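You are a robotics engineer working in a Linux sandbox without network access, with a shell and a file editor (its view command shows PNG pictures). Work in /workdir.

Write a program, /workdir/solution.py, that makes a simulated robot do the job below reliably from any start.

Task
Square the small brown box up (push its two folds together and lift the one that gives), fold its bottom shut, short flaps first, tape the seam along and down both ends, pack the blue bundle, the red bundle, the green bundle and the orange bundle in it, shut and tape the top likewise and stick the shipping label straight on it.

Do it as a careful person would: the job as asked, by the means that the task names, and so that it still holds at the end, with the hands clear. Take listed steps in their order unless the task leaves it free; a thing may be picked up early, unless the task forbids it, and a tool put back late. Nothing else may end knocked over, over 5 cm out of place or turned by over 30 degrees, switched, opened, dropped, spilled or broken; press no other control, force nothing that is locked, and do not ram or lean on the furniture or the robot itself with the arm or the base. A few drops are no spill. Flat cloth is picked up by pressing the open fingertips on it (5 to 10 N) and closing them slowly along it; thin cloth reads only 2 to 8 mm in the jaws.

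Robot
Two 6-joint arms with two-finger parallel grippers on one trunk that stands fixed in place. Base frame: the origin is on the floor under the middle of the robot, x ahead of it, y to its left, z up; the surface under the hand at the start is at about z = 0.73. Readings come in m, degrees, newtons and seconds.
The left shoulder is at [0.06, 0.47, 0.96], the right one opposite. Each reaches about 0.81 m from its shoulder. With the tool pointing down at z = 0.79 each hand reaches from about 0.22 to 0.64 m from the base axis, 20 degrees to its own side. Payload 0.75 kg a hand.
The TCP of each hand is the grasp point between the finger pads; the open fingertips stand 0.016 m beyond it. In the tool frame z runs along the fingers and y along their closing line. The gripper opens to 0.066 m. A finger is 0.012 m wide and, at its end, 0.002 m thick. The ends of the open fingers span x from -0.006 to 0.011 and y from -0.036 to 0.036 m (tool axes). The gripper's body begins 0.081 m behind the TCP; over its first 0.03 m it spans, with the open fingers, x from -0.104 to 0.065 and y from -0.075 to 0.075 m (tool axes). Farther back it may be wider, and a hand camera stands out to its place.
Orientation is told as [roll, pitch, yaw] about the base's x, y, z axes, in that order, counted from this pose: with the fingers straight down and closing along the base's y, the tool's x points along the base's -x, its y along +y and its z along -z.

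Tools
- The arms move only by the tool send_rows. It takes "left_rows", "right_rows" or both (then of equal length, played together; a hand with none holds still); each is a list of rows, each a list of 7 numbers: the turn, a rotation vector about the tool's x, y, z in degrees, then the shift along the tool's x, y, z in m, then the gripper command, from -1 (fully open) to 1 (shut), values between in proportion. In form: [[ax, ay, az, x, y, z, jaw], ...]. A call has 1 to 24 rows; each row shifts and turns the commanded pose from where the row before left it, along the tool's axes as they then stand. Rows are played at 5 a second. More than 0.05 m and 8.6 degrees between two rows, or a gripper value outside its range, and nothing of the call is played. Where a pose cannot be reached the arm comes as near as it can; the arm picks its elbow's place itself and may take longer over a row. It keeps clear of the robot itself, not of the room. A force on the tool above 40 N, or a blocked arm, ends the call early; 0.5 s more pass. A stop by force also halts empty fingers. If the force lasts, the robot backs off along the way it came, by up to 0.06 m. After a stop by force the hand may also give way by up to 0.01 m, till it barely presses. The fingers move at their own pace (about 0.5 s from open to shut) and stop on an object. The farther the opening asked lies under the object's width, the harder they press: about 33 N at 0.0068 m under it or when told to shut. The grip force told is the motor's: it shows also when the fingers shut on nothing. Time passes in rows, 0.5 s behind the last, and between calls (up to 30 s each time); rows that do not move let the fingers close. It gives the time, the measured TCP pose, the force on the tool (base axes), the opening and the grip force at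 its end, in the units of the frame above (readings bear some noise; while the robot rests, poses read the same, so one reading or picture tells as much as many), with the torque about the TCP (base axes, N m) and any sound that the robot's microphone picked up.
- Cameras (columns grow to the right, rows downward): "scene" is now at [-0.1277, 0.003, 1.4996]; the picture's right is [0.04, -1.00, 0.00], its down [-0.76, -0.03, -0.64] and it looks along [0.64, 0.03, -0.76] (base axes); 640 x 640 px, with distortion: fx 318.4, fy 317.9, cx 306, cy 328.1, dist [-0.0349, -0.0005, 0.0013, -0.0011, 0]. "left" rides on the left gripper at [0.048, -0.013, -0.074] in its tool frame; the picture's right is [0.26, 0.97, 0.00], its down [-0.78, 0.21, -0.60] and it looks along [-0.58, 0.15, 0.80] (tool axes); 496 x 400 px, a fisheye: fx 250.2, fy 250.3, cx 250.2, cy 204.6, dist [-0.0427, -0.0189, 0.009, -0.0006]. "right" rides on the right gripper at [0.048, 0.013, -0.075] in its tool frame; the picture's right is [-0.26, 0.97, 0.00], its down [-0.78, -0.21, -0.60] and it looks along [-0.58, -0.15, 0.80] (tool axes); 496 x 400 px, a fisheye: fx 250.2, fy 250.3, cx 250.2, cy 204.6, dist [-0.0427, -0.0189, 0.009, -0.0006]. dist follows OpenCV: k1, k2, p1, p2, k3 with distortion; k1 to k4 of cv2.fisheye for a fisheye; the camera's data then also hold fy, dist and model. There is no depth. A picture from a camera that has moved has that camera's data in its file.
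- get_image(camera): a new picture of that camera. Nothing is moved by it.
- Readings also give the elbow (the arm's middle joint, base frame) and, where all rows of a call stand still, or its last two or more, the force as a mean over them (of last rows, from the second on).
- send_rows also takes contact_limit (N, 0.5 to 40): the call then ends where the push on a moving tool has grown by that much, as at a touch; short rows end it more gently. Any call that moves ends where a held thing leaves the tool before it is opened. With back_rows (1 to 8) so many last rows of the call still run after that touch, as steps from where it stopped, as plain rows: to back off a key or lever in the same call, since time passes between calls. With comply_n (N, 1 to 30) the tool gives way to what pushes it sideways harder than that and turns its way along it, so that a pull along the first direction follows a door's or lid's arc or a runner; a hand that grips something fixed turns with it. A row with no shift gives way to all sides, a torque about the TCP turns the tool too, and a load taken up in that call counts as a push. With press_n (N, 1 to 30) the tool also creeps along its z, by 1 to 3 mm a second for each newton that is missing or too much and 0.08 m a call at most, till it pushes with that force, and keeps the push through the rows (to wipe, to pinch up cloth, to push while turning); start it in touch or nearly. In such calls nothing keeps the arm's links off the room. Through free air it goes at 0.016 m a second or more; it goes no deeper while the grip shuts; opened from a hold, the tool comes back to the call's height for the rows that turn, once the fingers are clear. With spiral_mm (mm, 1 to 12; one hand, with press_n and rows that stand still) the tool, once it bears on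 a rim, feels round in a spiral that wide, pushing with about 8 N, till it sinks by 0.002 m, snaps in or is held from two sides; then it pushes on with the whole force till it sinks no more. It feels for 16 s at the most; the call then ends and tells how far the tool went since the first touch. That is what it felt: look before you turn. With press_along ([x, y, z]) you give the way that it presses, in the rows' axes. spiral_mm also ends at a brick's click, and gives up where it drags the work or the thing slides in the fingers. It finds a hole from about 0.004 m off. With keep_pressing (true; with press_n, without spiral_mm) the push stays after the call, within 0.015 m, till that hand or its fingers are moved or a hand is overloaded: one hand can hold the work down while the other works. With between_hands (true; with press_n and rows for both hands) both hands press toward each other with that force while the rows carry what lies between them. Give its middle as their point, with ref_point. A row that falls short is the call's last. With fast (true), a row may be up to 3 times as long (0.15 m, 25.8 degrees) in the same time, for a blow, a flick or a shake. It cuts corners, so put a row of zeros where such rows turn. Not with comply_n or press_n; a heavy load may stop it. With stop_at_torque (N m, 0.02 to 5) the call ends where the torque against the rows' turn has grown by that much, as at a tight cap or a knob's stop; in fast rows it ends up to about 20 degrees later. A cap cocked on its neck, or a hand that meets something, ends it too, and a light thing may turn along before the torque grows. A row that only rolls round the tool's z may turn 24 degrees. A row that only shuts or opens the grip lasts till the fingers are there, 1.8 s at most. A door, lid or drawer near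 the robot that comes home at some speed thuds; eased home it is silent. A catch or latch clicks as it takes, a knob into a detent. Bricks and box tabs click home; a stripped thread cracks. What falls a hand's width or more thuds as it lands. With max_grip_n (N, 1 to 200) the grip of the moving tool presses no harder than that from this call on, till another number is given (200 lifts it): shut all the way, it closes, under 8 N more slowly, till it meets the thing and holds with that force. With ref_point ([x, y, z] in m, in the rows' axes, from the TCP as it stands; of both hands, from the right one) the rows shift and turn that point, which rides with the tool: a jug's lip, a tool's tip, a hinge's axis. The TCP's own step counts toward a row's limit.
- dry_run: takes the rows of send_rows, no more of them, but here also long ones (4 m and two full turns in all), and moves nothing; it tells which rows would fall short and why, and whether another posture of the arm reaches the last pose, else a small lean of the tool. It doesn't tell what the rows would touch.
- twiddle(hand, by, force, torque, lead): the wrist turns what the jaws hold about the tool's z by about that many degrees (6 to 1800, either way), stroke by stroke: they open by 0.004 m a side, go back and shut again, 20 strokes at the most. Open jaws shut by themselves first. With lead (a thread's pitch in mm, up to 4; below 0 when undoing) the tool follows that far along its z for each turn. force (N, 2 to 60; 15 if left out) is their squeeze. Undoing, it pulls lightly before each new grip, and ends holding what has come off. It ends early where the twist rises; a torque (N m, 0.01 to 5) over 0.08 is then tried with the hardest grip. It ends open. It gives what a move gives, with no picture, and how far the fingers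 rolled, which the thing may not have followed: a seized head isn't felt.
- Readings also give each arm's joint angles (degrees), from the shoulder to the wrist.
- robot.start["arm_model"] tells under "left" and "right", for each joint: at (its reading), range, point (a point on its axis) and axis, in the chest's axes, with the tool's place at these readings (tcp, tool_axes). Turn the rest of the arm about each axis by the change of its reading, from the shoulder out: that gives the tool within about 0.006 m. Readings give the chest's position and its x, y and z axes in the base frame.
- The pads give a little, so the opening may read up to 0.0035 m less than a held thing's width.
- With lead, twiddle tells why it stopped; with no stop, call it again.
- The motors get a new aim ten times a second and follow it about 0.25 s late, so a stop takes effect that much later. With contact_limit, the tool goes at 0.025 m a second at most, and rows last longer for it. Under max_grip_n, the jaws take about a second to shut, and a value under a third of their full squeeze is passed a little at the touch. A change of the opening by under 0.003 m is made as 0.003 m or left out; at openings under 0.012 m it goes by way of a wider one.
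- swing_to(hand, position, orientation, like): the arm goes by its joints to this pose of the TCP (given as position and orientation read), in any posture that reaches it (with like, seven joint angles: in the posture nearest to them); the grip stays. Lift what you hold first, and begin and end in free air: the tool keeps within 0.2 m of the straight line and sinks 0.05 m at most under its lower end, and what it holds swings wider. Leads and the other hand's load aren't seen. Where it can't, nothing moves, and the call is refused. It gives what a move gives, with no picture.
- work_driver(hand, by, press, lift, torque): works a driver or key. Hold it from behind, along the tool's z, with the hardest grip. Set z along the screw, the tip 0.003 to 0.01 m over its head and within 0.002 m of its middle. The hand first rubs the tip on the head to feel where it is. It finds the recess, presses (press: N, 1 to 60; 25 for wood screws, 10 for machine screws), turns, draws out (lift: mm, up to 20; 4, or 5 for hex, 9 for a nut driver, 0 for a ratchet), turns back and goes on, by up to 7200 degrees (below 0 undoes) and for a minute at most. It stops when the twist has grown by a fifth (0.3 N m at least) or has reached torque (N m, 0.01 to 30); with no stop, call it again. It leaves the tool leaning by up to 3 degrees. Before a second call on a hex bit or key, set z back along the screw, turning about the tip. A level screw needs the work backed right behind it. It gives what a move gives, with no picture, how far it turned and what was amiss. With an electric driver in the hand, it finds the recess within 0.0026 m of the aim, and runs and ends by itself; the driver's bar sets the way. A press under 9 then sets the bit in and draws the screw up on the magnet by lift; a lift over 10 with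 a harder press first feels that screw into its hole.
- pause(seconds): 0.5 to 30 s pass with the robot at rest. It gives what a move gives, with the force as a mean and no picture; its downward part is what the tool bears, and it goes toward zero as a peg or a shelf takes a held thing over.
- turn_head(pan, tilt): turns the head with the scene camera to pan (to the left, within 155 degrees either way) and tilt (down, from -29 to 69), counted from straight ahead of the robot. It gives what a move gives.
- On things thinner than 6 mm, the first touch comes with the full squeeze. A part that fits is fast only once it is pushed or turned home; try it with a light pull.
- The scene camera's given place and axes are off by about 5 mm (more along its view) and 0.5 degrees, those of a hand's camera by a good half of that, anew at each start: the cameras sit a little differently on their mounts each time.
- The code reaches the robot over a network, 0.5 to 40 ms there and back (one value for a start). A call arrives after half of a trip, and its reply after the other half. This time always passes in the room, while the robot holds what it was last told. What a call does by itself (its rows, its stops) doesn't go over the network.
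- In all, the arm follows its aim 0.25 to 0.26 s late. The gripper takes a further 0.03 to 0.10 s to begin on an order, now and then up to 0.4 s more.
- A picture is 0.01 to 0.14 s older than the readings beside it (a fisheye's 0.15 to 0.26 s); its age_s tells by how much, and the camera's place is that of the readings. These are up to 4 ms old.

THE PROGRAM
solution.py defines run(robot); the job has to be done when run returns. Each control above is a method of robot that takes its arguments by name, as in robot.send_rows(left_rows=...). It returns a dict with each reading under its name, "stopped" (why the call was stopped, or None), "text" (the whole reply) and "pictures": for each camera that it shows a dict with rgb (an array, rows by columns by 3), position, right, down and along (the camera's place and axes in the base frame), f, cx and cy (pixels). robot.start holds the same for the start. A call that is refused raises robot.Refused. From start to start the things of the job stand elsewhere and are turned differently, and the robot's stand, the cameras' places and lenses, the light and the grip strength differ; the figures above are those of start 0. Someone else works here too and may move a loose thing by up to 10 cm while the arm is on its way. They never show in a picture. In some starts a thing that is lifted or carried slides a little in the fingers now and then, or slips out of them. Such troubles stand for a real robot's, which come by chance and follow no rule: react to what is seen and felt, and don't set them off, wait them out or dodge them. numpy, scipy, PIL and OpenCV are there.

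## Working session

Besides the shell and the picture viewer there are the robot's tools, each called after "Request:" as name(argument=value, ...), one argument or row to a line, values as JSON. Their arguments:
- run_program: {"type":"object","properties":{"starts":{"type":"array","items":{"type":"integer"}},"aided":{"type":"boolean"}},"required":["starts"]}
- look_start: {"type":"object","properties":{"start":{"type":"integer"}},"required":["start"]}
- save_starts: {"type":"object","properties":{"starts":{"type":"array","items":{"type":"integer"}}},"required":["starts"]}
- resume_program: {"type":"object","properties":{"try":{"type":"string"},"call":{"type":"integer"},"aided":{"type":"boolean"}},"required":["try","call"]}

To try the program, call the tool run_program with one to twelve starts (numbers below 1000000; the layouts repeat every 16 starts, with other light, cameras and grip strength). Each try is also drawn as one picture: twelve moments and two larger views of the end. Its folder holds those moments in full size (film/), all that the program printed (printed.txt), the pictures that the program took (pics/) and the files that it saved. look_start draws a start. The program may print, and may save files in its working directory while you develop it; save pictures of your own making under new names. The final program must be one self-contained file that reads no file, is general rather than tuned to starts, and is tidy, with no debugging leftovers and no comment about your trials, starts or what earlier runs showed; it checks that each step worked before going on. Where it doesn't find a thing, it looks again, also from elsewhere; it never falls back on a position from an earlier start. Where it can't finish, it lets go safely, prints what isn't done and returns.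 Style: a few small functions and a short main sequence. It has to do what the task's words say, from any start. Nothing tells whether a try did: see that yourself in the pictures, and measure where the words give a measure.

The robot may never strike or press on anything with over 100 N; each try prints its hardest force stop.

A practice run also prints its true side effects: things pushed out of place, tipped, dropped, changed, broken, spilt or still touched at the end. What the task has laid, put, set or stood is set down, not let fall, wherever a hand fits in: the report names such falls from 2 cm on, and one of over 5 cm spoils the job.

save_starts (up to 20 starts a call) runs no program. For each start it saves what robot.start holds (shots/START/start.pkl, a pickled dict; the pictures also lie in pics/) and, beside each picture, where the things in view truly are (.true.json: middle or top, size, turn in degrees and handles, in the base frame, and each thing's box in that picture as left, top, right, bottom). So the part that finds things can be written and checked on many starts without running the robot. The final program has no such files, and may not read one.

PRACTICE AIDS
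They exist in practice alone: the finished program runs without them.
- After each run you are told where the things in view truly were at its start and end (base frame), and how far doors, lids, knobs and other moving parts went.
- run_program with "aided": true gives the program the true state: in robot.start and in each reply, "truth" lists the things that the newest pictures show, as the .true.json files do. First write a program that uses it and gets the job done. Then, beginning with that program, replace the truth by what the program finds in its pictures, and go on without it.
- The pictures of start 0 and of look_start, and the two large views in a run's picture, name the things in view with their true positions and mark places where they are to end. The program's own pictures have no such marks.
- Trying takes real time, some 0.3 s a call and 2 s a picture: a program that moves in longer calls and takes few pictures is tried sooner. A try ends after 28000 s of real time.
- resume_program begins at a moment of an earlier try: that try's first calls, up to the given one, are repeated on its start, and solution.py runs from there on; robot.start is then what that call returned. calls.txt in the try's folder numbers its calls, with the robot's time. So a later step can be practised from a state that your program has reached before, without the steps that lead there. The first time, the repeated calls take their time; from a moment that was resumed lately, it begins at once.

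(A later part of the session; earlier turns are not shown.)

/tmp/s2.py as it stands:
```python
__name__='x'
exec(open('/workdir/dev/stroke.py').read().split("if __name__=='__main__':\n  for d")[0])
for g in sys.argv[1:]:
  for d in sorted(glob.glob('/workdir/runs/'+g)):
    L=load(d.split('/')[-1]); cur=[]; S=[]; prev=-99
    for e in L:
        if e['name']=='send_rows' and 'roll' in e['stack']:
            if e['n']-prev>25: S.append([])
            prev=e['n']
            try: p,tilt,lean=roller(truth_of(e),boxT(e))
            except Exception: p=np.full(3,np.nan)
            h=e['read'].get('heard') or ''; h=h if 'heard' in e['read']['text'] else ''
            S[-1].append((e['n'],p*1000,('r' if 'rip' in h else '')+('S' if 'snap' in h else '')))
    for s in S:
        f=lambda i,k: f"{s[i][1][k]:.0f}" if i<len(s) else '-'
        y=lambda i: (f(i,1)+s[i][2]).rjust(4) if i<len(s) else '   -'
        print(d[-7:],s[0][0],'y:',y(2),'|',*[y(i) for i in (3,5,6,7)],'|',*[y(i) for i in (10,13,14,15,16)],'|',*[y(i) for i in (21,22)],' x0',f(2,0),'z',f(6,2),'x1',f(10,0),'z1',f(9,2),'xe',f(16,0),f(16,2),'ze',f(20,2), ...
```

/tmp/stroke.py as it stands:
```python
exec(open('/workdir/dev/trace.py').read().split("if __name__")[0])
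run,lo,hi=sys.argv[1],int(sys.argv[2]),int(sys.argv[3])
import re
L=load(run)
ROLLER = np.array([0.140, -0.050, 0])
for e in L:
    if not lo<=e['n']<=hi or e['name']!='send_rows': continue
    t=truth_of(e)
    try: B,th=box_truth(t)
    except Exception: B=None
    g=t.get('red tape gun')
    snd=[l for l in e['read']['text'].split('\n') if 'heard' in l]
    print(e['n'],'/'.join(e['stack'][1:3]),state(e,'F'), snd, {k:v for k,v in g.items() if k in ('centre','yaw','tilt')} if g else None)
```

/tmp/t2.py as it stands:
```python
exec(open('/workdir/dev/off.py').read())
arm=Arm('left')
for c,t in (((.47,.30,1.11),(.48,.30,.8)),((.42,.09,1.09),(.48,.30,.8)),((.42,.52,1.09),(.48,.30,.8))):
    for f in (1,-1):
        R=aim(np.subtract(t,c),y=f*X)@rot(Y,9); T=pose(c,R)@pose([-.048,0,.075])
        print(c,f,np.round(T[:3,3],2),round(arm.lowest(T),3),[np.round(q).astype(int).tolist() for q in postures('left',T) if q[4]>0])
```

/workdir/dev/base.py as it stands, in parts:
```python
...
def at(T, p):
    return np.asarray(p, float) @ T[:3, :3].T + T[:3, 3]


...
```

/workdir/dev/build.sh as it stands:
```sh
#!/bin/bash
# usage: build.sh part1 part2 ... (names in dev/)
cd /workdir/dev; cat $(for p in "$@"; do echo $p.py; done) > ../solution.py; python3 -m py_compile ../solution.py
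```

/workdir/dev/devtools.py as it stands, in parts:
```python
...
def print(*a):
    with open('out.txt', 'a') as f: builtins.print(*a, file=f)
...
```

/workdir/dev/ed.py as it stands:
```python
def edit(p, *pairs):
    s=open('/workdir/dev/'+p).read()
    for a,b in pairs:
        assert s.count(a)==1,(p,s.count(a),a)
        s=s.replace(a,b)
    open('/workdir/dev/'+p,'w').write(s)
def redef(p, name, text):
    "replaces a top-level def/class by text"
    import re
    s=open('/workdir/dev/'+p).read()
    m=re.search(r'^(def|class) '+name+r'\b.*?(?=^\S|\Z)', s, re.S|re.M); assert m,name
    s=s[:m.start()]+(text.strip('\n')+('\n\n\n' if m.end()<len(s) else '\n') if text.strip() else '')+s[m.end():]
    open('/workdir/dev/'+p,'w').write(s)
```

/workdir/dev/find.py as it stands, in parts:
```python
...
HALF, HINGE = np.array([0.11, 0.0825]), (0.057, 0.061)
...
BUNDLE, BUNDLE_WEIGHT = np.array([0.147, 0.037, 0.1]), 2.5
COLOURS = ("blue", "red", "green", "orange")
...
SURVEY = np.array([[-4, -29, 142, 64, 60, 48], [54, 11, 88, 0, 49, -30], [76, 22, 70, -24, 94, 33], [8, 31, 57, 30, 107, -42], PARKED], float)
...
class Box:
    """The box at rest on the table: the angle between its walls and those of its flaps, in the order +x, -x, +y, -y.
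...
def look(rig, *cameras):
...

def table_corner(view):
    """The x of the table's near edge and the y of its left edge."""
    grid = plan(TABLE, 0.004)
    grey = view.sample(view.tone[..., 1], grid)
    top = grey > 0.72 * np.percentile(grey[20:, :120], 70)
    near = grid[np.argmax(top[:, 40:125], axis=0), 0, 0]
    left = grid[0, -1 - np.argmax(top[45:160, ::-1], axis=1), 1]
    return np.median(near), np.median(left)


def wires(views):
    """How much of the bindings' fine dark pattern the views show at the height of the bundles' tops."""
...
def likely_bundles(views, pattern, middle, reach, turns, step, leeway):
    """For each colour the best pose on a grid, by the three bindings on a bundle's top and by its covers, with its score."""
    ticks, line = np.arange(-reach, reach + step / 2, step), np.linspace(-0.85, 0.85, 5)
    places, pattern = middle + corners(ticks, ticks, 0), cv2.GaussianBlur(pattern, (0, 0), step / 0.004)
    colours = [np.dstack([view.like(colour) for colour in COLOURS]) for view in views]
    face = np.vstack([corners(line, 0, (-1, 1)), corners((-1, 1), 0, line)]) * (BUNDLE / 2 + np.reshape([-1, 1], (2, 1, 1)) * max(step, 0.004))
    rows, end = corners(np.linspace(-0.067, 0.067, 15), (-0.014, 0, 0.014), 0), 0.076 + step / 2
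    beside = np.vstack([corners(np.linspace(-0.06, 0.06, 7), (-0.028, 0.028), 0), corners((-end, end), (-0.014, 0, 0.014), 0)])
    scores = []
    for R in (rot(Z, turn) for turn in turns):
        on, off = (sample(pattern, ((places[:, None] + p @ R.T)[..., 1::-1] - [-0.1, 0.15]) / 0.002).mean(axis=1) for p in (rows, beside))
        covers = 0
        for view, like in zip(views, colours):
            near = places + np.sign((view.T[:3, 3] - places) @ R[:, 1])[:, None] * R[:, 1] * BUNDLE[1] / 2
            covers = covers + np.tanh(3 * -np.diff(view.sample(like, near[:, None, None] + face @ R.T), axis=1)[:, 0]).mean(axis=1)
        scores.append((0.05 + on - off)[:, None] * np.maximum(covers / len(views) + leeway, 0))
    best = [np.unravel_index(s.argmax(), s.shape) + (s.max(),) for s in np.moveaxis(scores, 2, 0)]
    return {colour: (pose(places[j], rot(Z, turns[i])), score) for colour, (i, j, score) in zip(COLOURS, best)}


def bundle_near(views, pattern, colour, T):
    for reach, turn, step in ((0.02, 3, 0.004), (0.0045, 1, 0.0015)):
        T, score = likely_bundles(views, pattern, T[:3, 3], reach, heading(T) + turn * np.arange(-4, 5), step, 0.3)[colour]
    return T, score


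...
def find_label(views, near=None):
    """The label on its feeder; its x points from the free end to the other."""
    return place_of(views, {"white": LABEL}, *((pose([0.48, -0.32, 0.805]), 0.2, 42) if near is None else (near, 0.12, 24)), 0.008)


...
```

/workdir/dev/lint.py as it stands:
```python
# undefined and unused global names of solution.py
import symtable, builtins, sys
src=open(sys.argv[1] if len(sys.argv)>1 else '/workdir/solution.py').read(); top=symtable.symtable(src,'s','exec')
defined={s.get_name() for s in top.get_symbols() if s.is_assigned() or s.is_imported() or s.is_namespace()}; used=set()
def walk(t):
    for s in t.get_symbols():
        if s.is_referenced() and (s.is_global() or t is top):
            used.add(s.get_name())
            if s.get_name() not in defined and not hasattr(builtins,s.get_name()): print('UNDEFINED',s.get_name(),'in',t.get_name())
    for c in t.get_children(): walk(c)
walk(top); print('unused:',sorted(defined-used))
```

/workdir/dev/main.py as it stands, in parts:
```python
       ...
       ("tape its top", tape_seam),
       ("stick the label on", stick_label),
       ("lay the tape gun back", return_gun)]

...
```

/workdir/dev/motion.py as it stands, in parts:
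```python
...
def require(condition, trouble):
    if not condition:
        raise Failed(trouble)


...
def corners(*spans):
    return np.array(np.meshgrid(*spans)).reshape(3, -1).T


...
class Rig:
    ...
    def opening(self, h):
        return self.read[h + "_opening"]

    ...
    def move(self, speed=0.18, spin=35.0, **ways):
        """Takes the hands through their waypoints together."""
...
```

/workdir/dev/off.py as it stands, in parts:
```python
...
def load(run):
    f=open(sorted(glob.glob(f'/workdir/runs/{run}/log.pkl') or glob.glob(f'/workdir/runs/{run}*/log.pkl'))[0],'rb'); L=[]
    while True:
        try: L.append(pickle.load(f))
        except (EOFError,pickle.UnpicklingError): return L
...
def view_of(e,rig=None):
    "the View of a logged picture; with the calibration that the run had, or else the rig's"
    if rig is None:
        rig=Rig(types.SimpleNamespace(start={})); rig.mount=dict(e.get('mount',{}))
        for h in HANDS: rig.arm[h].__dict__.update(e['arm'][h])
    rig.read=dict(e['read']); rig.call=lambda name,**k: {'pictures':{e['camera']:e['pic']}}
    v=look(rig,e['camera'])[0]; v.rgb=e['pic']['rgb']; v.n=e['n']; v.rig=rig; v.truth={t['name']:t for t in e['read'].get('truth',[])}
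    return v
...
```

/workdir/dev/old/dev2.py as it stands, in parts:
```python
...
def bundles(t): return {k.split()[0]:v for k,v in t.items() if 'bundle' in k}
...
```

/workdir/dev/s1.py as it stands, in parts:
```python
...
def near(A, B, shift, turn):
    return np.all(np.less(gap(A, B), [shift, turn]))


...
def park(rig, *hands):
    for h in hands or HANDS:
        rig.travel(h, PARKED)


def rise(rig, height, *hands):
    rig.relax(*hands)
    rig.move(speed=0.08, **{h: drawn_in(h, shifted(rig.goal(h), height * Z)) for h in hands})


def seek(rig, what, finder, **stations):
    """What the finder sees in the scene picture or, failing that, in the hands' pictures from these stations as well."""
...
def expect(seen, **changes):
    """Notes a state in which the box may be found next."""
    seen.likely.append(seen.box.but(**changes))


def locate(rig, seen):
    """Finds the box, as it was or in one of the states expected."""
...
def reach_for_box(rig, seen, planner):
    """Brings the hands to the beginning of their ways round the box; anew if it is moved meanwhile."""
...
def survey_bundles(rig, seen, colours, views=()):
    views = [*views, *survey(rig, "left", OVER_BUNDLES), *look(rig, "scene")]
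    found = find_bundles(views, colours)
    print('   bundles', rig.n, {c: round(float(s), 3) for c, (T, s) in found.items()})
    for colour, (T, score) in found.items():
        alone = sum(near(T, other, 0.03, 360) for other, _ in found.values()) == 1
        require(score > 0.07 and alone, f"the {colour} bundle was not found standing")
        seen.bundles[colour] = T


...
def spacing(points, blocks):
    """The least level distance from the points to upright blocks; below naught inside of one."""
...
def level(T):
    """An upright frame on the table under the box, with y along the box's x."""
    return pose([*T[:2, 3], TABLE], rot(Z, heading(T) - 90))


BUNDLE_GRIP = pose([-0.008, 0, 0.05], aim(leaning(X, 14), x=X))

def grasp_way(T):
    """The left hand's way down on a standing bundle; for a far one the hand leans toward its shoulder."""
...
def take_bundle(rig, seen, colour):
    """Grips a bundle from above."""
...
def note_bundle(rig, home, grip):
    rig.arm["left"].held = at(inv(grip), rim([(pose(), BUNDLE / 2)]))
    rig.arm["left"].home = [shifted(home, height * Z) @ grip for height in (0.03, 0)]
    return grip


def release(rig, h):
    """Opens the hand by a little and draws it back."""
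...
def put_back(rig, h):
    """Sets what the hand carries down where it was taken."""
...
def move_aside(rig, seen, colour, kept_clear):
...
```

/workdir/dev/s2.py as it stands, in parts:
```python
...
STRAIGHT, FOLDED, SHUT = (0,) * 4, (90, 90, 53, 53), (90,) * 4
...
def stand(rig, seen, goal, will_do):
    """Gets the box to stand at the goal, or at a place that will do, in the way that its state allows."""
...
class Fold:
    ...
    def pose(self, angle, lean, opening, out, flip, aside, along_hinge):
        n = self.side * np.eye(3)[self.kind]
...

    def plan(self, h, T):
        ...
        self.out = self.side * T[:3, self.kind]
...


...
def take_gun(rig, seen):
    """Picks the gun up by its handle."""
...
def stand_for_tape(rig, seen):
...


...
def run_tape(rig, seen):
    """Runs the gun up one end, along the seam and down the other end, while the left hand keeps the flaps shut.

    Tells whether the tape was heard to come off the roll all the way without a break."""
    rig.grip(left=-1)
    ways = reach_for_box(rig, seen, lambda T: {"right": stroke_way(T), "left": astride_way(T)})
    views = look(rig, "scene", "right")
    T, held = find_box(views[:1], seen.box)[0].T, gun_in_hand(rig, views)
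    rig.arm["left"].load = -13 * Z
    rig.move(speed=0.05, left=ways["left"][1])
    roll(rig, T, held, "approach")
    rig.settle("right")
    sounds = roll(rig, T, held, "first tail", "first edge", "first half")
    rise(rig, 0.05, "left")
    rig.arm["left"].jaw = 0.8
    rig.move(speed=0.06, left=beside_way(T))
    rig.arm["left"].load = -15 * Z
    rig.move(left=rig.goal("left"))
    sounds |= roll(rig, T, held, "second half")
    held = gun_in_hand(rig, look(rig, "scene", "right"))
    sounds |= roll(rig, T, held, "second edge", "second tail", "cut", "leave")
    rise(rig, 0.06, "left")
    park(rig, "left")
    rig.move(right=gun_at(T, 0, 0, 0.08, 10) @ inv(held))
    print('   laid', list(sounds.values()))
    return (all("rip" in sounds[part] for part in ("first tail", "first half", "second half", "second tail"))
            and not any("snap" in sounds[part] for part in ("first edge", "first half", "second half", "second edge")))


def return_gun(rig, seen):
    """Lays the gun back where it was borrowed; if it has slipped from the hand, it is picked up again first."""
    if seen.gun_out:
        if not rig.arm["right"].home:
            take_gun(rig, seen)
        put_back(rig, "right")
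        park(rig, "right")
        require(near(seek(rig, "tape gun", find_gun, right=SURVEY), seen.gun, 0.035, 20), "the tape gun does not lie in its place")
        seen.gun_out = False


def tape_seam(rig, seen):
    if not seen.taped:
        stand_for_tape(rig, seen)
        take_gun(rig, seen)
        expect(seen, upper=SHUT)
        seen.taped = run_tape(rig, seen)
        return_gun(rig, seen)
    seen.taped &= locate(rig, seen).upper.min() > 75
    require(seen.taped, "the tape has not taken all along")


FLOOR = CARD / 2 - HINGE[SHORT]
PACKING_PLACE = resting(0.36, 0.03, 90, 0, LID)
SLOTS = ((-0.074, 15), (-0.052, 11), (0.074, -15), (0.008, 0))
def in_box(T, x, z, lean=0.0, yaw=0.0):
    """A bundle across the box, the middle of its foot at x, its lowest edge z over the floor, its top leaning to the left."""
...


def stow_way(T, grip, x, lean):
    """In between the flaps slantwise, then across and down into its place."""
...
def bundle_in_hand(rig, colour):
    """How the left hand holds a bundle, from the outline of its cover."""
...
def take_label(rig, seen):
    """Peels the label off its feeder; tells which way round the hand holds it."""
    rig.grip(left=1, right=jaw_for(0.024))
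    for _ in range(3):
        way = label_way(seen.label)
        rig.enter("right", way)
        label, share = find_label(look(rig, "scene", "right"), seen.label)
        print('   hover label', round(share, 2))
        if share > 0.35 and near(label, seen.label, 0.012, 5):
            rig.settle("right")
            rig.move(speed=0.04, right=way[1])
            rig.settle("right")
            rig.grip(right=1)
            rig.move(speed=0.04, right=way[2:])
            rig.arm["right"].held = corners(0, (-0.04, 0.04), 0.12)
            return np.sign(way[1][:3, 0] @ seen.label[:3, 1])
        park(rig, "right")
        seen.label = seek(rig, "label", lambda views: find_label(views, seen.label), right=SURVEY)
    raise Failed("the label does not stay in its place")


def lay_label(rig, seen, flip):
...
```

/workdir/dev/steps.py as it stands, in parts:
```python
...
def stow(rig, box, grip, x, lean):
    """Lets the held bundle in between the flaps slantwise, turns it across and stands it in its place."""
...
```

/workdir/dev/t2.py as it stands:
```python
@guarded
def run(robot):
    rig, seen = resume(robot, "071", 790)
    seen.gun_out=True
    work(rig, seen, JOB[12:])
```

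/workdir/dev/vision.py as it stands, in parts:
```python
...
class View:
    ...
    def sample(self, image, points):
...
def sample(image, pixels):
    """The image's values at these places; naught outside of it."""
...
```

```bash
cd /workdir; grep -H "STOP" runs/08[2-9]_*/out.txt runs/090_*/out.txt | sed 's/runs.//; s/.out.txt//; s/stopped in row//' | cut -c1-150; echo; grep -H "^Trouble" runs/08[5-9]_*/out.txt runs/090_*/out.txt | grep -v "left the tool" | sed 's/runs.//; s/.out.txt//' | cut -c1-150
```

```text
082_start25:   STOP 615 pack/take_bundle/grip  1 (left hand): the force on the tool passed its limit at 40 N (th
084_start35:   STOP 640 pack/move/_played  2 (left hand): the held thing left the tool; the commanded pose i
084_start42:   STOP 758 pack/take_bundle/move  6 (left hand): the force on the tool passed its limit at 40 N (th
084_start43:   STOP 380 tape_seam/return_gun/put_back  11 (right hand): the force on the tool passed its limit at 40 N (
084_start43:   STOP 389 let_go/put_back/move  11 (right hand): the force on the tool passed its limit at 40 N (
084_start43:   STOP 398 let_go/put_back/move  11 (right hand): the force on the tool passed its limit at 40 N (
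084_start43:   STOP 406 let_go/put_back/move  11 (right hand): the force on the tool passed its limit at 40 N (
084_start43:   STOP 415 let_go/put_back/move  11 (right hand): the force on the tool passed its limit at 40 N (
084_start45:   STOP 991 tape_seam/return_gun/put_back  11 (right hand): the force on the tool passed its limit at 40 N (
084_start46:   STOP 320 tape_seam/run_tape/reach_for_box  5 (right hand): the held thing left the tool; the commanded pose 
084_start46:   STOP 558 pack/reach_for_box/enter  5 (left hand): the held thing left the tool; the commanded pose i
086_start50:   STOP 1068 stick_label/take_label/enter  6 (right hand): the force on the tool passed its limit at 40 N (t
086_start50:   STOP 1089 stick_label/take_label/enter  6 (right hand): the force on the tool passed its limit at 40 N (t
086_start50:   STOP 1110 stick_label/take_label/enter  6 (right hand): the force on the tool passed its limit at 40 N (t
086_start50:   STOP 1131 stick_label/take_label/enter  6 (right hand): the force on the tool passed its limit at 40 N (t
086_start54:   STOP 976 stick_label/take_label/enter  6 (right hand): the force on the tool passed its limit at 40 N (t
086_start54:   STOP 1008 stick_label/take_label/enter  6 (right hand): the force on the tool passed its limit at 40 N (t
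086_start54:   STOP 1029 stick_label/take_label/enter  6 (right hand): the force on the tool passed its limit at 40 N (t
086_start54:   STOP 1050 stick_label/take_label/enter  6 (right hand): the force on the tool passed its limit at 40 N (t
086_start57:   STOP 813 shut_top/push_flaps/move  2 (left hand): the force on the tool passed its limit at 53 N (th
087_start70:   STOP 70 square_up/make_room/move_aside  6 (left hand): the force on the tool passed its limit at 46 N (th
087_start70:   STOP 112 square_up/make_room/move_aside  6 (left hand): the force on the tool passed its limit at 45 N (th
087_start70:   STOP 464 tape_seam/return_gun/put_back  7 (right hand): the held thing left the tool; the commanded pose 
089_start10:   STOP 823 return_gun/take_gun/right_gun  11 (right hand): the held thing left the tool; the commanded pose
090_start77:   STOP 504 pack/reach_for_box/enter  5 (left hand): the held thing left the tool; the commanded pose i
090_start80:   STOP 663 pack/reach_for_box/enter  6 (left hand): the held thing left the tool; the commanded pose i
090_start80:   STOP 703 pack/take_bundle/move  6 (left hand): the force on the tool passed its limit at 40 N (th
090_start80:   STOP 723 pack/take_bundle/move  6 (left hand): the force on the tool passed its limit at 41 N (th

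085_start51:Trouble in shut_bottom: the right arm cannot follow its way 238
085_start51:Trouble in shut_bottom: the right arm cannot follow its way 255
085_start51:Trouble in shut_bottom: the right arm cannot follow its way 272
085_start51:Trouble in shut_bottom: the right arm cannot follow its way 289
085_start51:Trouble in shut_bottom: the right arm cannot follow its way 306
086_start48:Trouble in tape_seam: the tape has not taken all along 398
086_start50:Trouble in tape_seam: the tape gun has slid in the fingers 819
086_start50:Trouble in stick_label: the label is not straight 1042
086_start50:Trouble in stick_label: stopped in row 6 (right hand): the force on the tool passed its limit at 40 N (the readings are from after the sto
086_start50:Trouble in stick_label: stopped in row 6 (right hand): the force on the tool passed its limit at 40 N (the readings are from after the sto
086_start50:Trouble in stick_label: stopped in row 6 (right hand): the force on the tool passed its limit at 40 N (the readings are from after the sto
086_start50:Trouble in stick_label: stopped in row 6 (right hand): the force on the tool passed its limit at 40 N (the readings are from after the sto
086_start53:Trouble in stick_label: the right hand does not reach [ 0.459 -0.128  0.879] 918
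086_start54:Trouble in stick_label: the label is not on the box 938
086_start54:Trouble in stick_label: stopped in row 6 (right hand): the force on the tool passed its limit at 40 N (the readings are from after the sto
086_start54:Trouble in stick_label: stopped in row 6 (right hand): the force on the tool passed its limit at 40 N (the readings are from after the sto
086_start54:Trouble in stick_label: stopped in row 6 (right hand): the force on the tool passed its limit at 40 N (the readings are from after the sto
086_start54:Trouble in stick_label: stopped in row 6 (right hand): the force on the tool passed its limit at 40 N (the readings are from after the sto
086_start57:Trouble in shut_top: stopped in row 2 (left hand): the force on the tool passed its limit at 53 N (the readings are from after the stop); 
086_start57:Trouble in stick_label: a pose is out of reach 1052
086_start57:Trouble in stick_label: a pose is out of reach 1055
086_start57:Trouble in stick_label: a pose is out of reach 1058
086_start57:Trouble in stick_label: a pose is out of reach 1061
086_start57:Trouble in stick_label: a pose is out of reach 1064
087_start69:Trouble in pack: the orange bundle could not be taken 703
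087_start69:Trouble in pack: the orange bundle could not be taken 773
087_start69:Trouble in pack: the orange bundle could not be taken 843
087_start70:Trouble in square_up: stopped in row 6 (left hand): the force on the tool passed its limit at 46 N (the readings are from after the stop);
087_start70:Trouble in square_up: stopped in row 6 (left hand): the force on the tool passed its limit at 45 N (the readings are from after the stop);
087_start70:Trouble in tape_seam: the tape gun does not stay in its place 874
087_start70:Trouble in tape_seam: the tape gun does not stay in its place 913
087_start70:Trouble in tape_seam: the tape gun does not stay in its place 952
087_start70:Trouble in tape_seam: the tape gun does not stay in its place 991
087_start70:Trouble in tape_seam: the tape gun does not stay in its place 1030
090_start80:Trouble in pack: stopped in row 6 (left hand): the force on the tool passed its limit at 40 N (the readings are from after the stop); the 
090_start80:Trouble in pack: stopped in row 6 (left hand): the force on the tool passed its limit at 41 N (the readings are from after the stop); the 
090_start80:Trouble in pack: the orange bundle was not found standing 755
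090_start80:Trouble in pack: the orange bundle was not found standing 782
```

```bash
cd /workdir; cat > /tmp/sl.py <<'E'
exec(open('dev/off.py').read())
for run,n in (('084_start35',640),('084_start46',558),('090_start77',504),('090_start80',663)):
    L=load(run); E={e['n']:e for e in L}
    print('==',run)
    for k in range(n-2,n+12):
        e=E[k]; r=e['read']; T={t['name']:t for t in r.get('truth',[])}
        if k<=n or e['name']=='get_image':
            print(k,'/'.join(e['stack'][:3]),e['name'],np.round(r['left_position'],3),r['left_opening'],r['left_grasp_force'],{a.split()[0]:(np.round(t['centre'],3).tolist()) for a,t in T.items() if 'bundle' in a} if k>=n else '')
    print(open(f'runs/{run}/out.txt').read().strip().split('\n')[-1][:100])
E
python3 /tmp/sl.py | cut -c1-260
```

```text
== 084_start35
638 pack/take_bundle/grip send_rows [0.638 0.358 0.835] 0.0365 31.2 
639 pack/take_bundle/grip send_rows [0.638 0.358 0.835] 0.0365 30.6 
640 pack/move/_played send_rows [0.64  0.356 0.874] 0.0 23.9 {'blue': [0.353, -0.061, 0.787], 'red': [0.357, -0.024, 0.787], 'green': [0.36, 0.101, 0.787], 'orange': [0.638, 0.355, 0.78]}
650 locate/seek/look get_image [0.361 0.47  1.05 ] 0.0139 0.1 {'blue': [0.353, -0.061, 0.787], 'red': [0.357, -0.024, 0.787], 'green': [0.36, 0.101, 0.787], 'orange': [0.638, 0.355, 0.78]}
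All done.
== 084_start46
556 pack/take_bundle/grip send_rows [0.295 0.267 0.833] 0.0363 33.1 
557 pack/move/_played send_rows [0.295 0.269 0.862] 0.0363 32.7 
558 pack/reach_for_box/enter send_rows [0.295 0.269 1.028] 0.0 22.9 {'blue': [0.287, 0.259, 0.78], 'red': [0.424, 0.307, 0.78], 'green': [0.525, 0.255, 0.78], 'orange': [0.612, 0.282, 0.78]}
566 locate/seek/look get_image [0.361 0.47  1.051] 0.014 0.0 {'blue': [0.287, 0.259, 0.78], 'red': [0.424, 0.307, 0.78], 'green': [0.525, 0.255, 0.78], 'orange': [0.612, 0.282, 0.78]}
All done.
== 090_start77
502 pack/take_bundle/grip send_rows [0.279 0.266 0.831] 0.0365 33.2 
503 pack/move/_played send_rows [0.28  0.266 0.861] 0.0365 32.8 
504 pack/reach_for_box/enter send_rows [0.28  0.269 1.004] 0.0 25.6 {'blue': [0.281, 0.26, 0.78], 'red': [0.426, 0.379, 0.78], 'green': [0.55, 0.247, 0.78], 'orange': [0.698, 0.304, 0.78]}
512 locate/seek/look get_image [0.362 0.47  1.05 ] 0.0141 0.1 {'blue': [0.281, 0.26, 0.78], 'red': [0.426, 0.379, 0.78], 'green': [0.55, 0.247, 0.78], 'orange': [0.698, 0.304, 0.78]}
All done.
== 090_start80
661 pack/take_bundle/grip send_rows [0.432 0.411 0.831] 0.0365 31.3 
662 pack/move/_played send_rows [0.434 0.411 0.862] 0.0365 31.4 
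663 pack/reach_for_box/enter send_rows [0.433 0.412 1.054] 0.0 22.8 {'blue': [0.363, -0.059, 0.787], 'red': [0.365, -0.016, 0.787], 'green': [0.371, 0.105, 0.787], 'orange': [0.396, 0.574, 0.018]}
671 locate/seek/look get_image [0.361 0.469 1.05 ] 0.014 0.1 {'blue': [0.363, -0.059, 0.787], 'red': [0.365, -0.016, 0.787], 'green': [0.371, 0.105, 0.787], 'orange': [0.396, 0.574, 0.018]}
Not done: pack the orange bundle; fold its top shut; tape its top; stick the label on; lay the tape 
```

```bash
cd /workdir; cat > /tmp/inb.py <<'E'
exec(open('dev/off.py').read())
for p in ('s1','s2'): exec(open(f'dev/{p}.py').read())
def unp(v): return Box(v['T'],v['opening'],v['upper'],v['lower'])
def sc(views,T):
    return bundle_near(views,wires(views),c,T)
def top(views,T):
    pat=wires(views); pts=at(T,corners(np.linspace(-0.065,0.065,27),np.linspace(-0.014,0.014,9),0))
    return sample(pat,(pts[...,1::-1]-[-0.1,0.15])/0.002).mean()
for d in sorted(glob.glob('runs/090_*')):
    L=load(d.split('/')[-1]); out=[]
    idx=[i for i,e in enumerate(L) if e['name']=='get_image' and e['camera']=='left' and e['stack'][:2]==['pack','look']]
    for k,i in enumerate(idx):
        s=pickle.loads(L[i]['seen']); box=unp(s['box']); c=COLOURS[k]
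        j=next(j for j in range(i,len(L)) if L[j]['name']=='get_image' and L[j]['camera']=='scene')
        vl,vs=view_of(L[i]),view_of(L[j])
        T=in_box(box.T,SLOTS[k][0],0)
        r=[top([vl],T),top([vs],T)]
        n=[top([vl],in_box(box.T,SLOTS[m][0],0)) for m in range(max(k+1,2),4)]; n2=[top([vs],in_box(box.T,SLOTS[m][0],0)) for m in range(max(k+1,2),4)]
        out.append(f"{r[0]:.2f}/{r[1]:.2f}({max(n+[0]):.2f}/{max(n2+[0]):.2f})")
    print(d[-7:],*out)
E
python3 /tmp/inb.py; grep -A6 "label is not on" runs/086_start54/out.txt | cut -c1-150 | head -12
```

```text
start71 0.34/0.08(0.00/0.00) 0.29/0.08(0.00/0.00) 0.30/0.08(0.00/0.00) 0.26/0.07(0.00/0.00)
start72 0.24/0.08(0.00/0.00) 0.25/0.11(0.00/0.00) 0.25/0.06(0.00/0.00) 0.30/0.08(0.00/0.00)
start73 0.31/0.04(0.00/0.00) 0.29/0.07(0.00/0.00) 0.30/0.07(0.00/0.00) 0.26/0.05(0.00/0.00)
start74 0.35/0.07(0.00/0.00) 0.30/0.07(0.00/0.00) 0.26/0.06(0.00/0.00) 0.29/0.05(0.00/0.00)
start75 0.35/0.04(0.00/0.00) 0.33/0.05(0.00/0.00) 0.32/0.06(0.00/0.00) 0.26/0.03(0.00/0.00)
start76 0.32/0.06(0.00/0.00) 0.30/0.05(0.00/0.00) 0.25/0.06(0.00/0.00) 0.25/0.07(0.00/0.00)
start77 0.34/0.09(0.00/0.00) 0.29/0.10(0.00/0.00) 0.32/0.09(0.00/0.00) 0.25/0.09(0.00/0.00)
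start78 0.32/0.07(0.00/0.00) 0.30/0.09(0.00/0.00) 0.23/0.07(0.00/0.00) 0.24/0.08(0.00/0.00)
start79 0.33/0.06(0.00/0.00) 0.33/0.05(0.00/0.00) 0.31/0.05(0.00/0.00) 0.34/0.06(0.00/0.00)
start80 0.29/0.05(0.00/0.00) 0.29/0.10(0.00/0.00) 0.33/0.05(0.00/0.00)
start81 0.33/0.09(0.00/0.00) 0.27/0.11(0.00/0.00) 0.24/0.08(0.00/0.00) 0.26/0.08(0.00/0.00)
start82 0.35/0.04(0.00/0.00) 0.29/0.06(0.00/0.00) 0.21/0.04(0.00/0.00) 0.33/0.03(0.00/0.00)
Trouble in stick_label: the label is not on the box 938
   locate 942 [(0.9, 91, [90, 89, 88, 90])]
   locate 946 [(0.9, 91, [90, 89, 88, 90])]
   on lid 0.59 [-9.  2.] 1.4
   hover label 0.36
   seek label 0.82
   hover label 0.2
```

```bash
cd /workdir; cat dev/ed.py; cp -r dev /tmp/dev_090; cat > /tmp/e1.py <<'E'
exec(open('/workdir/dev/ed.py').read())
edit('s2.py',('for part in ("first edge", "first half", "second half", "second edge")))','for part in sounds.keys() - {"first tail", "cut", "leave"}))'))
edit('s1.py',('''        require(score > 0.07 and alone, f''','''        require(score > 0.07 and alone and not over_box(seen, T), f'''),
('''BUNDLE_GRIP = pose(''','''def over_box(seen, T):
    return spacing(T[None, :3, 3], [(level(seen.box.T), HALF[::-1])]) < 0


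BUNDLE_GRIP = pose('''))
edit('s2.py',('''        seen.label = seek(rig, "label", lambda views: find_label(views, seen.label), right=SURVEY)
''','''        label = seek(rig, "label", lambda views: find_label(views, seen.label), right=SURVEY)
        require(not over_box(seen, label), "the label is no longer on its feeder")
        seen.label = label
'''))
redef('s2.py','pack','''def stow(rig, T, grip, slot):
    """Lowers the bundle in the hand into its slot, lets go and looks whether it stands there."""
    try:
        for goal in stow_way(T, grip, *slot):
            rig.move(speed=0.06, left=goal)
            require(near(rig.pose("left"), goal, 0.018, 6), "the bundle does not go in")
    except Failed:
        if rig.opening("left") > 0.01:
            raise
    release(rig, "left")
    rise(rig, 0.09, "left")
    top = at(in_box(T, slot[0], 0), corners(np.linspace(-0.065, 0.065, 27), np.linspace(-0.014, 0.014, 9), 0))
    require(on_plan(wires(look(rig, "left")), top).mean() > 0.06, "the bundle does not stand in the box")


def pack(rig, seen, colour, slot):
    """Stands a bundle in the box; a far one is first brought nearer, so that it can be taken squarely."""
    if colour not in seen.bundles:
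        return
    stand(rig, seen, PACKING_PLACE, lambda T: near(T, PACKING_PLACE, 0.02, 6))
    if abs(grasp_way(seen.bundles[colour])[1][2, 1]) > 0.05:
        move_aside(rig, seen, colour, [(level(seen.box.T), [0.2, 0.17])])
    take_bundle(rig, seen, colour)
    rig.arm["left"].load = BUNDLE_WEIGHT * Z
    rig.move(speed=0.08, left=rig.arm["left"].home[0])
    reach_for_box(rig, seen, lambda T: {"left": stow_way(T, BUNDLE_GRIP, *slot)})
    grip = note_bundle(rig, seen.bundles[colour], bundle_in_hand(rig, colour))
    require(near(grip, BUNDLE_GRIP, 0.02, 12), "the bundle has slid in the fingers")
    stow(rig, seen.box.T, grip, slot)
    del seen.bundles[colour]
    locate(rig, seen)
''')
edit('find.py',('''def table_corner(view):''','''def on_plan(image, points):
    """The values at these points of an image that was sampled on the finest plan."""
    return sample(image, (points[..., 1::-1] - [-0.1, 0.15]) / 0.002)


def table_corner(view):'''),
('(sample(pattern, ((places[:, None] + p @ R.T)[..., 1::-1] - [-0.1, 0.15]) / 0.002).mean(axis=1) for p in (rows, beside))','(on_plan(pattern, places[:, None] + p @ R.T).mean(axis=1) for p in (rows, beside))'))
E
python3 /tmp/e1.py; dev/build.sh base motion vision find s1 s2 main devtools t3; python3 dev/lint.py; cat dev/res.sh; grep -n "laid\|locate 3[5-9]\|gun 3" runs/090_start81/out.txt | cut -c1-120
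```

```text
def edit(p, *pairs):
    s=open('/workdir/dev/'+p).read()
    for a,b in pairs:
        assert s.count(a)==1,(p,s.count(a),a)
        s=s.replace(a,b)
    open('/workdir/dev/'+p,'w').write(s)
def redef(p, name, text):
    "replaces a top-level def/class by text"
    import re
    s=open('/workdir/dev/'+p).read()
    m=re.search(r'^(def|class) '+name+r'\b.*?(?=^\S|\Z)', s, re.S|re.M); assert m,name
    s=s[:m.start()]+(text.strip('\n')+('\n\n\n' if m.end()<len(s) else '\n') if text.strip() else '')+s[m.end():]
    open('/workdir/dev/'+p,'w').write(s)
unused: ['resume', 'run', 'time']
#!/bin/bash
# res.sh RUN CALL JOBINDEX [python lines before] : builds a resume program
cd /workdir; printf '@guarded\ndef run(robot):\n    rig, seen = resume(robot, "%s", %s)\n    %s\n    work(rig, seen, JOB[%s:])\n' "$1" "$2" "${4:-pass}" "$3" > dev/t2.py; dev/build.sh base motion vision find s1 s2 main devtools t2
16:gun 336 [ 0.5 -0.3  0.9 -1.1  0.   0.2 -2.1  0.3 -1.1 -0.4] 0.6
17:gun 364 [ 1.9 -0.9  1.4 -1.9  0.3  1.7  1.7  6.6  0.1 -0.3] 0.49
20:   laid ['riprip', 'rip', 'ripriprip, rip', 'riprip, rip', '', 'snap, rip', 'snap', '']
22:   locate 398 [(0.76, 87, [90, 90, 54, 58]), (0.85, 88, [90, 90, 88, 87])]
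46:   laid ['riprip', 'rip', 'ripriprip, rip', 'riprip', '', 'rip', 'snap', '']
```

```bash
cd /workdir; dev/res.sh 090 398 3 "locate(rig, seen); seen.taped = False"
```

```text
(no output)
```

Request:
resume_program(
  try="090_start81",
  call=398,
  aided=true,
)

```text
start 81: the program ran to its end; ended at 1277 s after 647 calls; force stops 0; side effects: none; picture: runs/091_start81/film.png
truly, at the start (base frame, m): blue bundle middle [0.309, 0.308, 0.78], turned 121.0 degrees; small brown box inside top [0.391, 0.022, 0.816], turned -90.0 degrees; red bundle middle [0.416, 0.26, 0.78], turned -91.0 degrees; green bundle middle [0.501, 0.26, 0.78], turned -89.0 degrees; orange bundle middle [0.61, 0.306, 0.78], turned 31.0 degrees; shipping label middle [0.521, -0.34, 0.805], turned -90.0 degrees; small brown box back bottom flap middle [0.343, -0.142, 0.741], turned to 0.0 degrees (shut 90.0, open 0.0); small brown box front bottom flap middle [0.343, 0.022, 0.732], turned to 0.0 degrees (shut 90.0, open 0.0); small brown box left bottom flap middle [0.347, 0.05, 0.739], turned to 0.0 degrees (shut 90.0, open 0.0); small brown box back wall middle [0.446, -0.142, 0.741], turned to 178.0 degrees (shut 90.0, open 0.0); small brown box left wall middle [0.446, 0.05, 0.739], turned to 2.0 degrees (shut 90.0, open 0.0); small brown box back top flap middle [0.549, -0.142, 0.741], turned to 0.0 degrees (shut 90.0, open 0.0); small brown box front top flap middle [0.549, 0.022, 0.732], turned to 0.0 degrees (shut 90.0, open 0.0); small brown box left top flap middle [0.545, 0.05, 0.739], turned to 0.0 degrees (shut 90.0, open 0.0); label feeder middle [0.547, -0.34, 0.767], turned -90.0 degrees; leaflet middle [0.735, -0.06, 0.863], turned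 -90.0 degrees
truly, at the end (base frame, m): small brown box middle [0.425, 0.008, 0.792], turned -33.0 degrees; blue bundle middle [0.455, -0.117, 0.787], turned -122.0 degrees; red bundle middle [0.415, -0.095, 0.787], turned -119.0 degrees; green bundle middle [0.324, -0.028, 0.787], turned -123.0 degrees; orange bundle middle [0.376, -0.065, 0.783], turned 57.0 degrees; shipping label middle [0.365, -0.096, 0.855], turned 57.0 degrees; red tape gun middle [0.479, -0.495, 0.759], turned 4.0 degrees; label feeder middle [0.547, -0.34, 0.767], turned -90.0 degrees; small brown box back top flap middle [0.361, -0.102, 0.853], turned to 90.2 degrees (shut 90.0, open 0.0); small brown box back wall middle [0.339, -0.137, 0.792], turned to 92.1 degrees (shut 90.0, open 0.0); small brown box right top flap middle [0.44, -0.104, 0.849], turned to 89.9 degrees (shut 90.0, open 0.0); small brown box right wall middle [0.476, -0.125, 0.792], turned to 87.9 degrees (shut 90.0, open 0.0)
truly, parts that move: small brown box back bottom flap turns from 90 (shut) to 0 (open) degrees: 0 at the start, -0.9 to 90.3 on the way, 90 at the end; small brown box front bottom flap turns from 90 (shut) to 0 (open) degrees: 0 at the start, -0.8 to 90.3 on the way, 90 at the end; small brown box left bottom flap turns from 90 (shut) to 0 (open) degrees: 0 at the start, -0.3 to 144.9 on the way, 89.7 at the end; small brown box back wall turns from 90 (shut) to 0 (open) degrees: 178 at the start, 45 to 178 on the way, 92.1 at the end; small brown box left wall turns from 90 (shut) to 0 (open) degrees: 2 at the start, 2 to 135 on the way, 87.9 at the end; small brown box back top flap turns from 90 (shut) to 0 (open) degrees: 0 at the start, -1.5 to 90.3 on the way, 90.2 at the end; small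 brown box front top flap turns from 90 (shut) to 0 (open) degrees: 0 at the start, -0.5 to 90.3 on the way, 90.2 at the end; small brown box left top flap turns from 90 (shut) to 0 (open) degrees: 0 at the start, -0.8 to 99.1 on the way, 89.9 at the end
```

```bash
cd /workdir; cat runs/091_start81/out.txt | cut -c1-150 | grep -v locate; python3 dev/stroke.py '091_start81' 400 | head -30 | cut -c1-150
```

```text
RESUMED 398
   seek tape gun 0.68
   hover gun 0.59
gun 433 [ 0.6 -0.9  0.9 -1.5 -0.7  0.2 -2.7  1.3 -1.3 -0.4] 0.58
gun 461 [ 2.3 -1.   2.  -1.7 -0.   0.8 -2.2  2.8 -0.6 -0.2] 0.5
   SOUND 468 tape_seam/run_tape/roll heard: snap
   laid ['riprip', 'rip', 'ripriprip, rip', 'rip, riprip', '', 'rip', 'snap', '']
   STOP 478 tape_seam/return_gun/put_back stopped in row 4 (right hand): the held thing left the tool; the commanded pose 
   SOUND 478 tape_seam/return_gun/put_back heard: thud
Trouble in tape_seam: stopped in row 4 (right hand): the held thing left the tool; the commanded pose is now the measured one 478
   hover blue 0.49 [0.004 1.   ]
   in hand blue [-0.5  3.  -1.1] 0.84
   hover red 0.5 [0.003 0.   ]
   in hand red [-0.8  9.3 -3.8] 0.8
   hover green 0.44 [0.002 0.   ]
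   in hand green [-2.1 11.9 -2.2] 0.73
   hover orange 0.24 [0.005 0.   ]
   in hand orange [-3.6  7.2 -1.2] 0.81
   seek tape gun 0.73
   hover gun 0.46
   REFUSED 869 swing_to it found no way there; nothing moved
gun 883 [ 0.7  0.7  0.6 -0.9  0.1 -0.5 -6.3  1.1 -3.6 -0.4] 0.49
gun 909 [ 0.1 -0.2 -0.  -2.2 -0.6 -0.7 -5.3  3.4 -2.1 -0.9] 0.4
   SOUND 916 tape_seam/run_tape/roll heard: snap
   laid ['riprip', 'rip', 'ripriprip, rip', 'riprip', '', 'riprip', 'snap', '']
   seek tape gun 0.7
   on lid 0.0 [-28.  -9.] -18.0
   hover label 0.66
   on lid 0.99 [-3. -6.] 0.1
   on lid 0.99 [-3. -6.] 0.1
All done.
== 091_start81 435
435 roller[-150 -11 72] t15 l1 lag[0 0 3] F[  5   9 -11] 
436 roller[-153 -9 22] t1 l0 lag[-3 3 1] F[  9  10 -12] 
437 roller[-152 -9 -44] t-9 l1 lag[-2 2 3] F[-1 -1  0] 
440 roller[-148 -10 -46] t-9 l-0 lag[1 -1 0] F[-1 -2 -8] 
441 roller[-127 -14 -48] t-6 l0 lag[9 -6 3] F[-15 -11   0]  rip
442 roller[-128 -13 -45] t-3 l-0 lag[12 -7 2] F[-15 -10   0] 
443 roller[-126 -11 -29] t-3 l1 lag[7 -4 4] F[-13  -6  -4]  rip
444 roller[-127 -8 -6] t-2 l1 lag[8 -5 4] F[  2  10 -11]  rip
445 roller[-138 -7 -3] t-8 l-0 lag[-1 2 3] F[ 10  10 -11] 
446 roller[-136 -9 21] t-3 l-0 lag[-2 -0 -1] F[-3 -2 -9] 
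447 roller[-103 -11 23] t6 l0 lag[-0 -1 1] F[ -7 -10   2] 
448 roller[-103 -9 13] t6 l0 lag[-0 1 4] F[-2 -3  7]  rip
449 roller[-102 -8 23] t6 l-1 lag[0 0 2] F[  6  10 -11] 
450 roller[-79 -11 22] t6 l-0 lag[-0 -2 1] F[ -7 -11   3] 
451 roller[-79 -8 13] t6 l0 lag[1 2 4] F[-4 -4  7]  rip
452 roller[-1 -9 13] t6 l0 lag[-2 0 4] F[-5 -7  8]  rip, rip
456 roller[54 -6 13] t15 l0 lag[2 1 4] F[-1 -3  7]  rip, rip
457 roller[101 -8 13] t16 l-0 lag[-2 -0 4] F[-3  5  2]  rip
458 roller[112 -6 21] t20 l-0 lag[1 0 3] F[ -2   8 -10] 
462 roller[139 -5 12] t55 l-0 lag[1 1 1] F[-7  7 -6] 
463 roller[138 -7 -12] t62 l1 lag[1 1 3] F[ 0 -1 -2] 
464 roller[127 -1 -18] t63 l-1 lag[-8 -0 2] F[ 4  1 -1] 
465 roller[127 -2 -40] t57 l-2 lag[-12 -2 -0] F[ 8 -4 -4] box[-0 -2 0] rip
466 roller[126 -0 -53] t57 l-2 lag[-6 0 -0] F[ 9 -1 -1] box[-1 -3 0]
467 roller[126 -3 -52] t49 l-2 lag[-7 -1 -1] F[13 -6 -6] box[-1 -3 0]
468 roller[128 -1 -48] t41 l-2 lag[-12 -1 -0] F[ 10 -10  -5] box[-1 -3 0] snap
469 roller[173 -3 -43] t36 l-1 lag[1 1 2] F[ 0  0 -8] box[-1 -3 0]
470 roller[195 -3 -41] t32 l-0 lag[1 -0 3] F[-1 -1 -8] box[-1 -3 0]
471 roller[194 -4 54] t18 l0 lag[-0 -0 2] F[ 0  0 -8] box[-1 -3 0]
```

View /workdir/runs/091_start81/film.png

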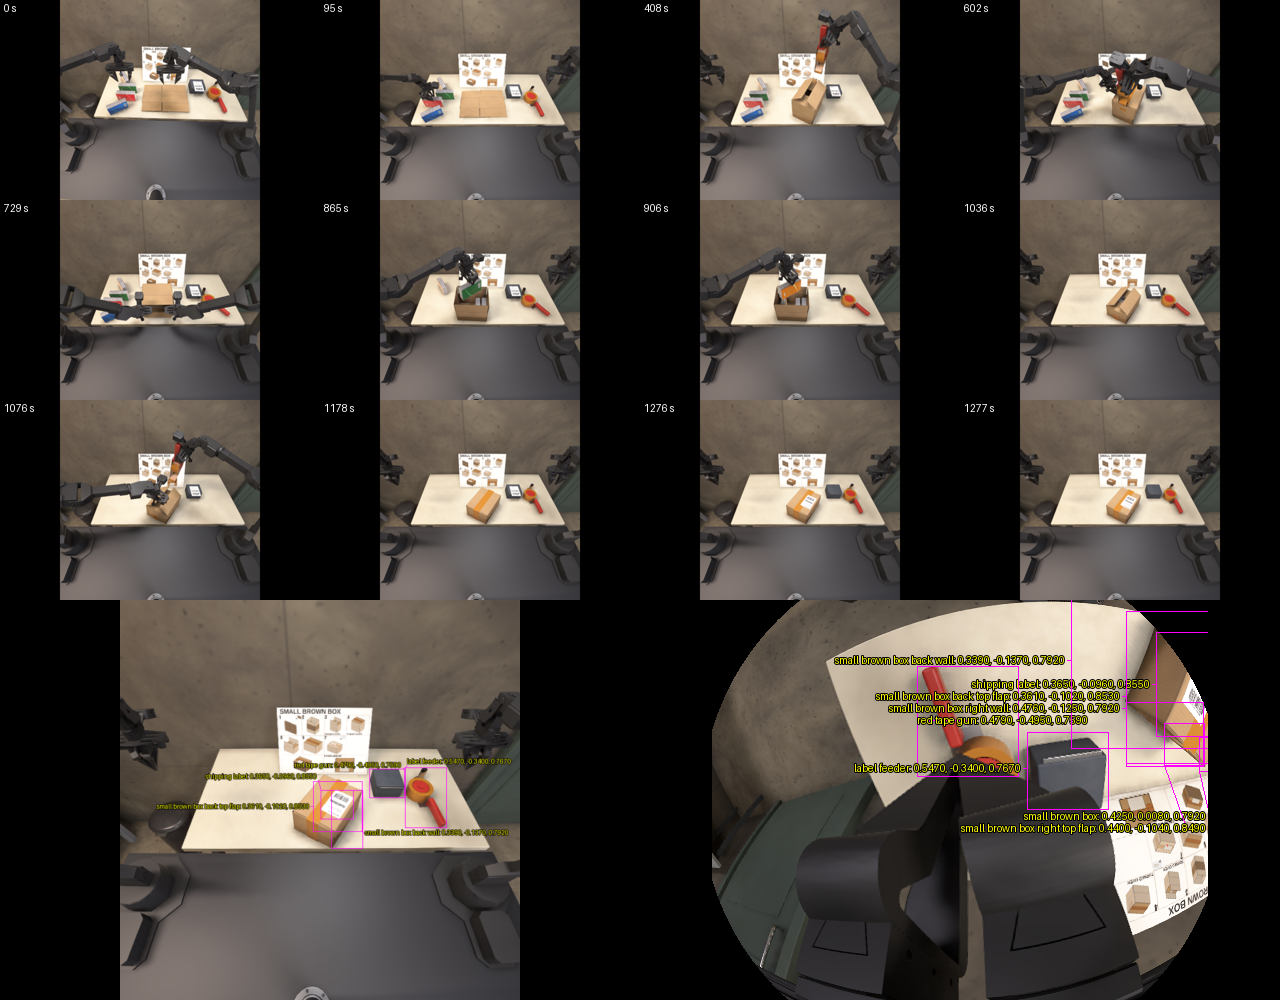

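```bash
cd /workdir; cat > /tmp/e2.py <<'E'
exec(open('/workdir/dev/ed.py').read())
redef('s2.py','return_gun','''def return_gun(rig, seen):
    """Lays the gun back where it was borrowed; if it has slipped from the hand, it is picked up again first."""
    if not rig.arm["right"].home:
        take_gun(rig, seen)
    put_back(rig, "right")
    park(rig, "right")
    require(near(seek(rig, "tape gun", find_gun, right=SURVEY), seen.gun, 0.035, 20), "the tape gun does not lie in its place")
    seen.gun_out = False
''')
redef('s2.py','tape_seam','''def tape_seam(rig, seen):
    """Tapes the seam that is uppermost and lays the gun back."""
    if not seen.taped:
        stand_for_tape(rig, seen)
        take_gun(rig, seen)
        expect(seen, upper=SHUT)
        seen.taped = run_tape(rig, seen)
    if seen.gun_out:
        return_gun(rig, seen)
    seen.taped &= locate(rig, seen).upper.min() > 75
    require(seen.taped, "the tape has not taken all along")
''')
edit('main.py',('''stick_label),
       ("lay the tape gun back", return_gun)]''','''stick_label)]'''))
E
python3 /tmp/e2.py; grep -n "Rig.force\|\.force(\|\.picture(\|angles(\|def " dev/motion.py | head -50; cat dev/lint.py; awk 'length>130' dev/{base,motion,vision,find,s1,s2,main}.py | wc -l
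```

```text
11:def require(condition, trouble):
16:def weight(h, q):
23:def lag(h, q, way):
29:def along(way, s):
34:def branch(h, way, near=None):
50:def clear_of_trunk(T):
55:def corners(*spans):
65:def drawn_in(h, T, reach=0.595):
73:    def __init__(self, name):
80:    def true(self, q):
83:    def correct(self, offset):
87:    def lowest(self, T):
90:    def aloft(self, T):
94:    def solve(self, T, near):
101:    def follow(self, path):
107:    def commands(self, path):
119:    def reset(self, q, goal, told):
124:def row(A, B, jaw):
132:    def __init__(self, robot):
137:    def call(self, name, **args):
143:    def reading(self, h):
146:    def joints(self, h):
151:    def pose(self, h):
154:    def goal(self, h):
157:    def force(self, h):
160:    def opening(self, h):
163:    def picture(self, camera):
166:    def swing(self, h, q):
172:            stopped = self.call("swing_to", hand=h, position=told[:3, 3].tolist(), orientation=angles(told[:3, :3]).tolist(),
183:    def travel(self, h, q):
198:    def enter(self, h, way):
207:    def play(self, paths):
221:    def halt(self, hands, reason):
228:    def move(self, speed=0.18, spin=35.0, **ways):
243:    def settle(self, *hands, within=0.0015, tries=3):
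256:    def insist(self, *hands, gain=0.8):
262:    def relax(self, *hands):
266:    def grip(self, force=200, **jaws):
# undefined and unused global names of solution.py
import symtable, builtins, sys
src=open(sys.argv[1] if len(sys.argv)>1 else '/workdir/solution.py').read(); top=symtable.symtable(src,'s','exec')
defined={s.get_name() for s in top.get_symbols() if s.is_assigned() or s.is_imported() or s.is_namespace()}; used=set()
def walk(t):
    for s in t.get_symbols():
        if s.is_referenced() and (s.is_global() or t is top):
            used.add(s.get_name())
            if s.get_name() not in defined and not hasattr(builtins,s.get_name()): print('UNDEFINED',s.get_name(),'in',t.get_name())
    for c in t.get_children(): walk(c)
walk(top); print('unused:',sorted(defined-used))
43
```

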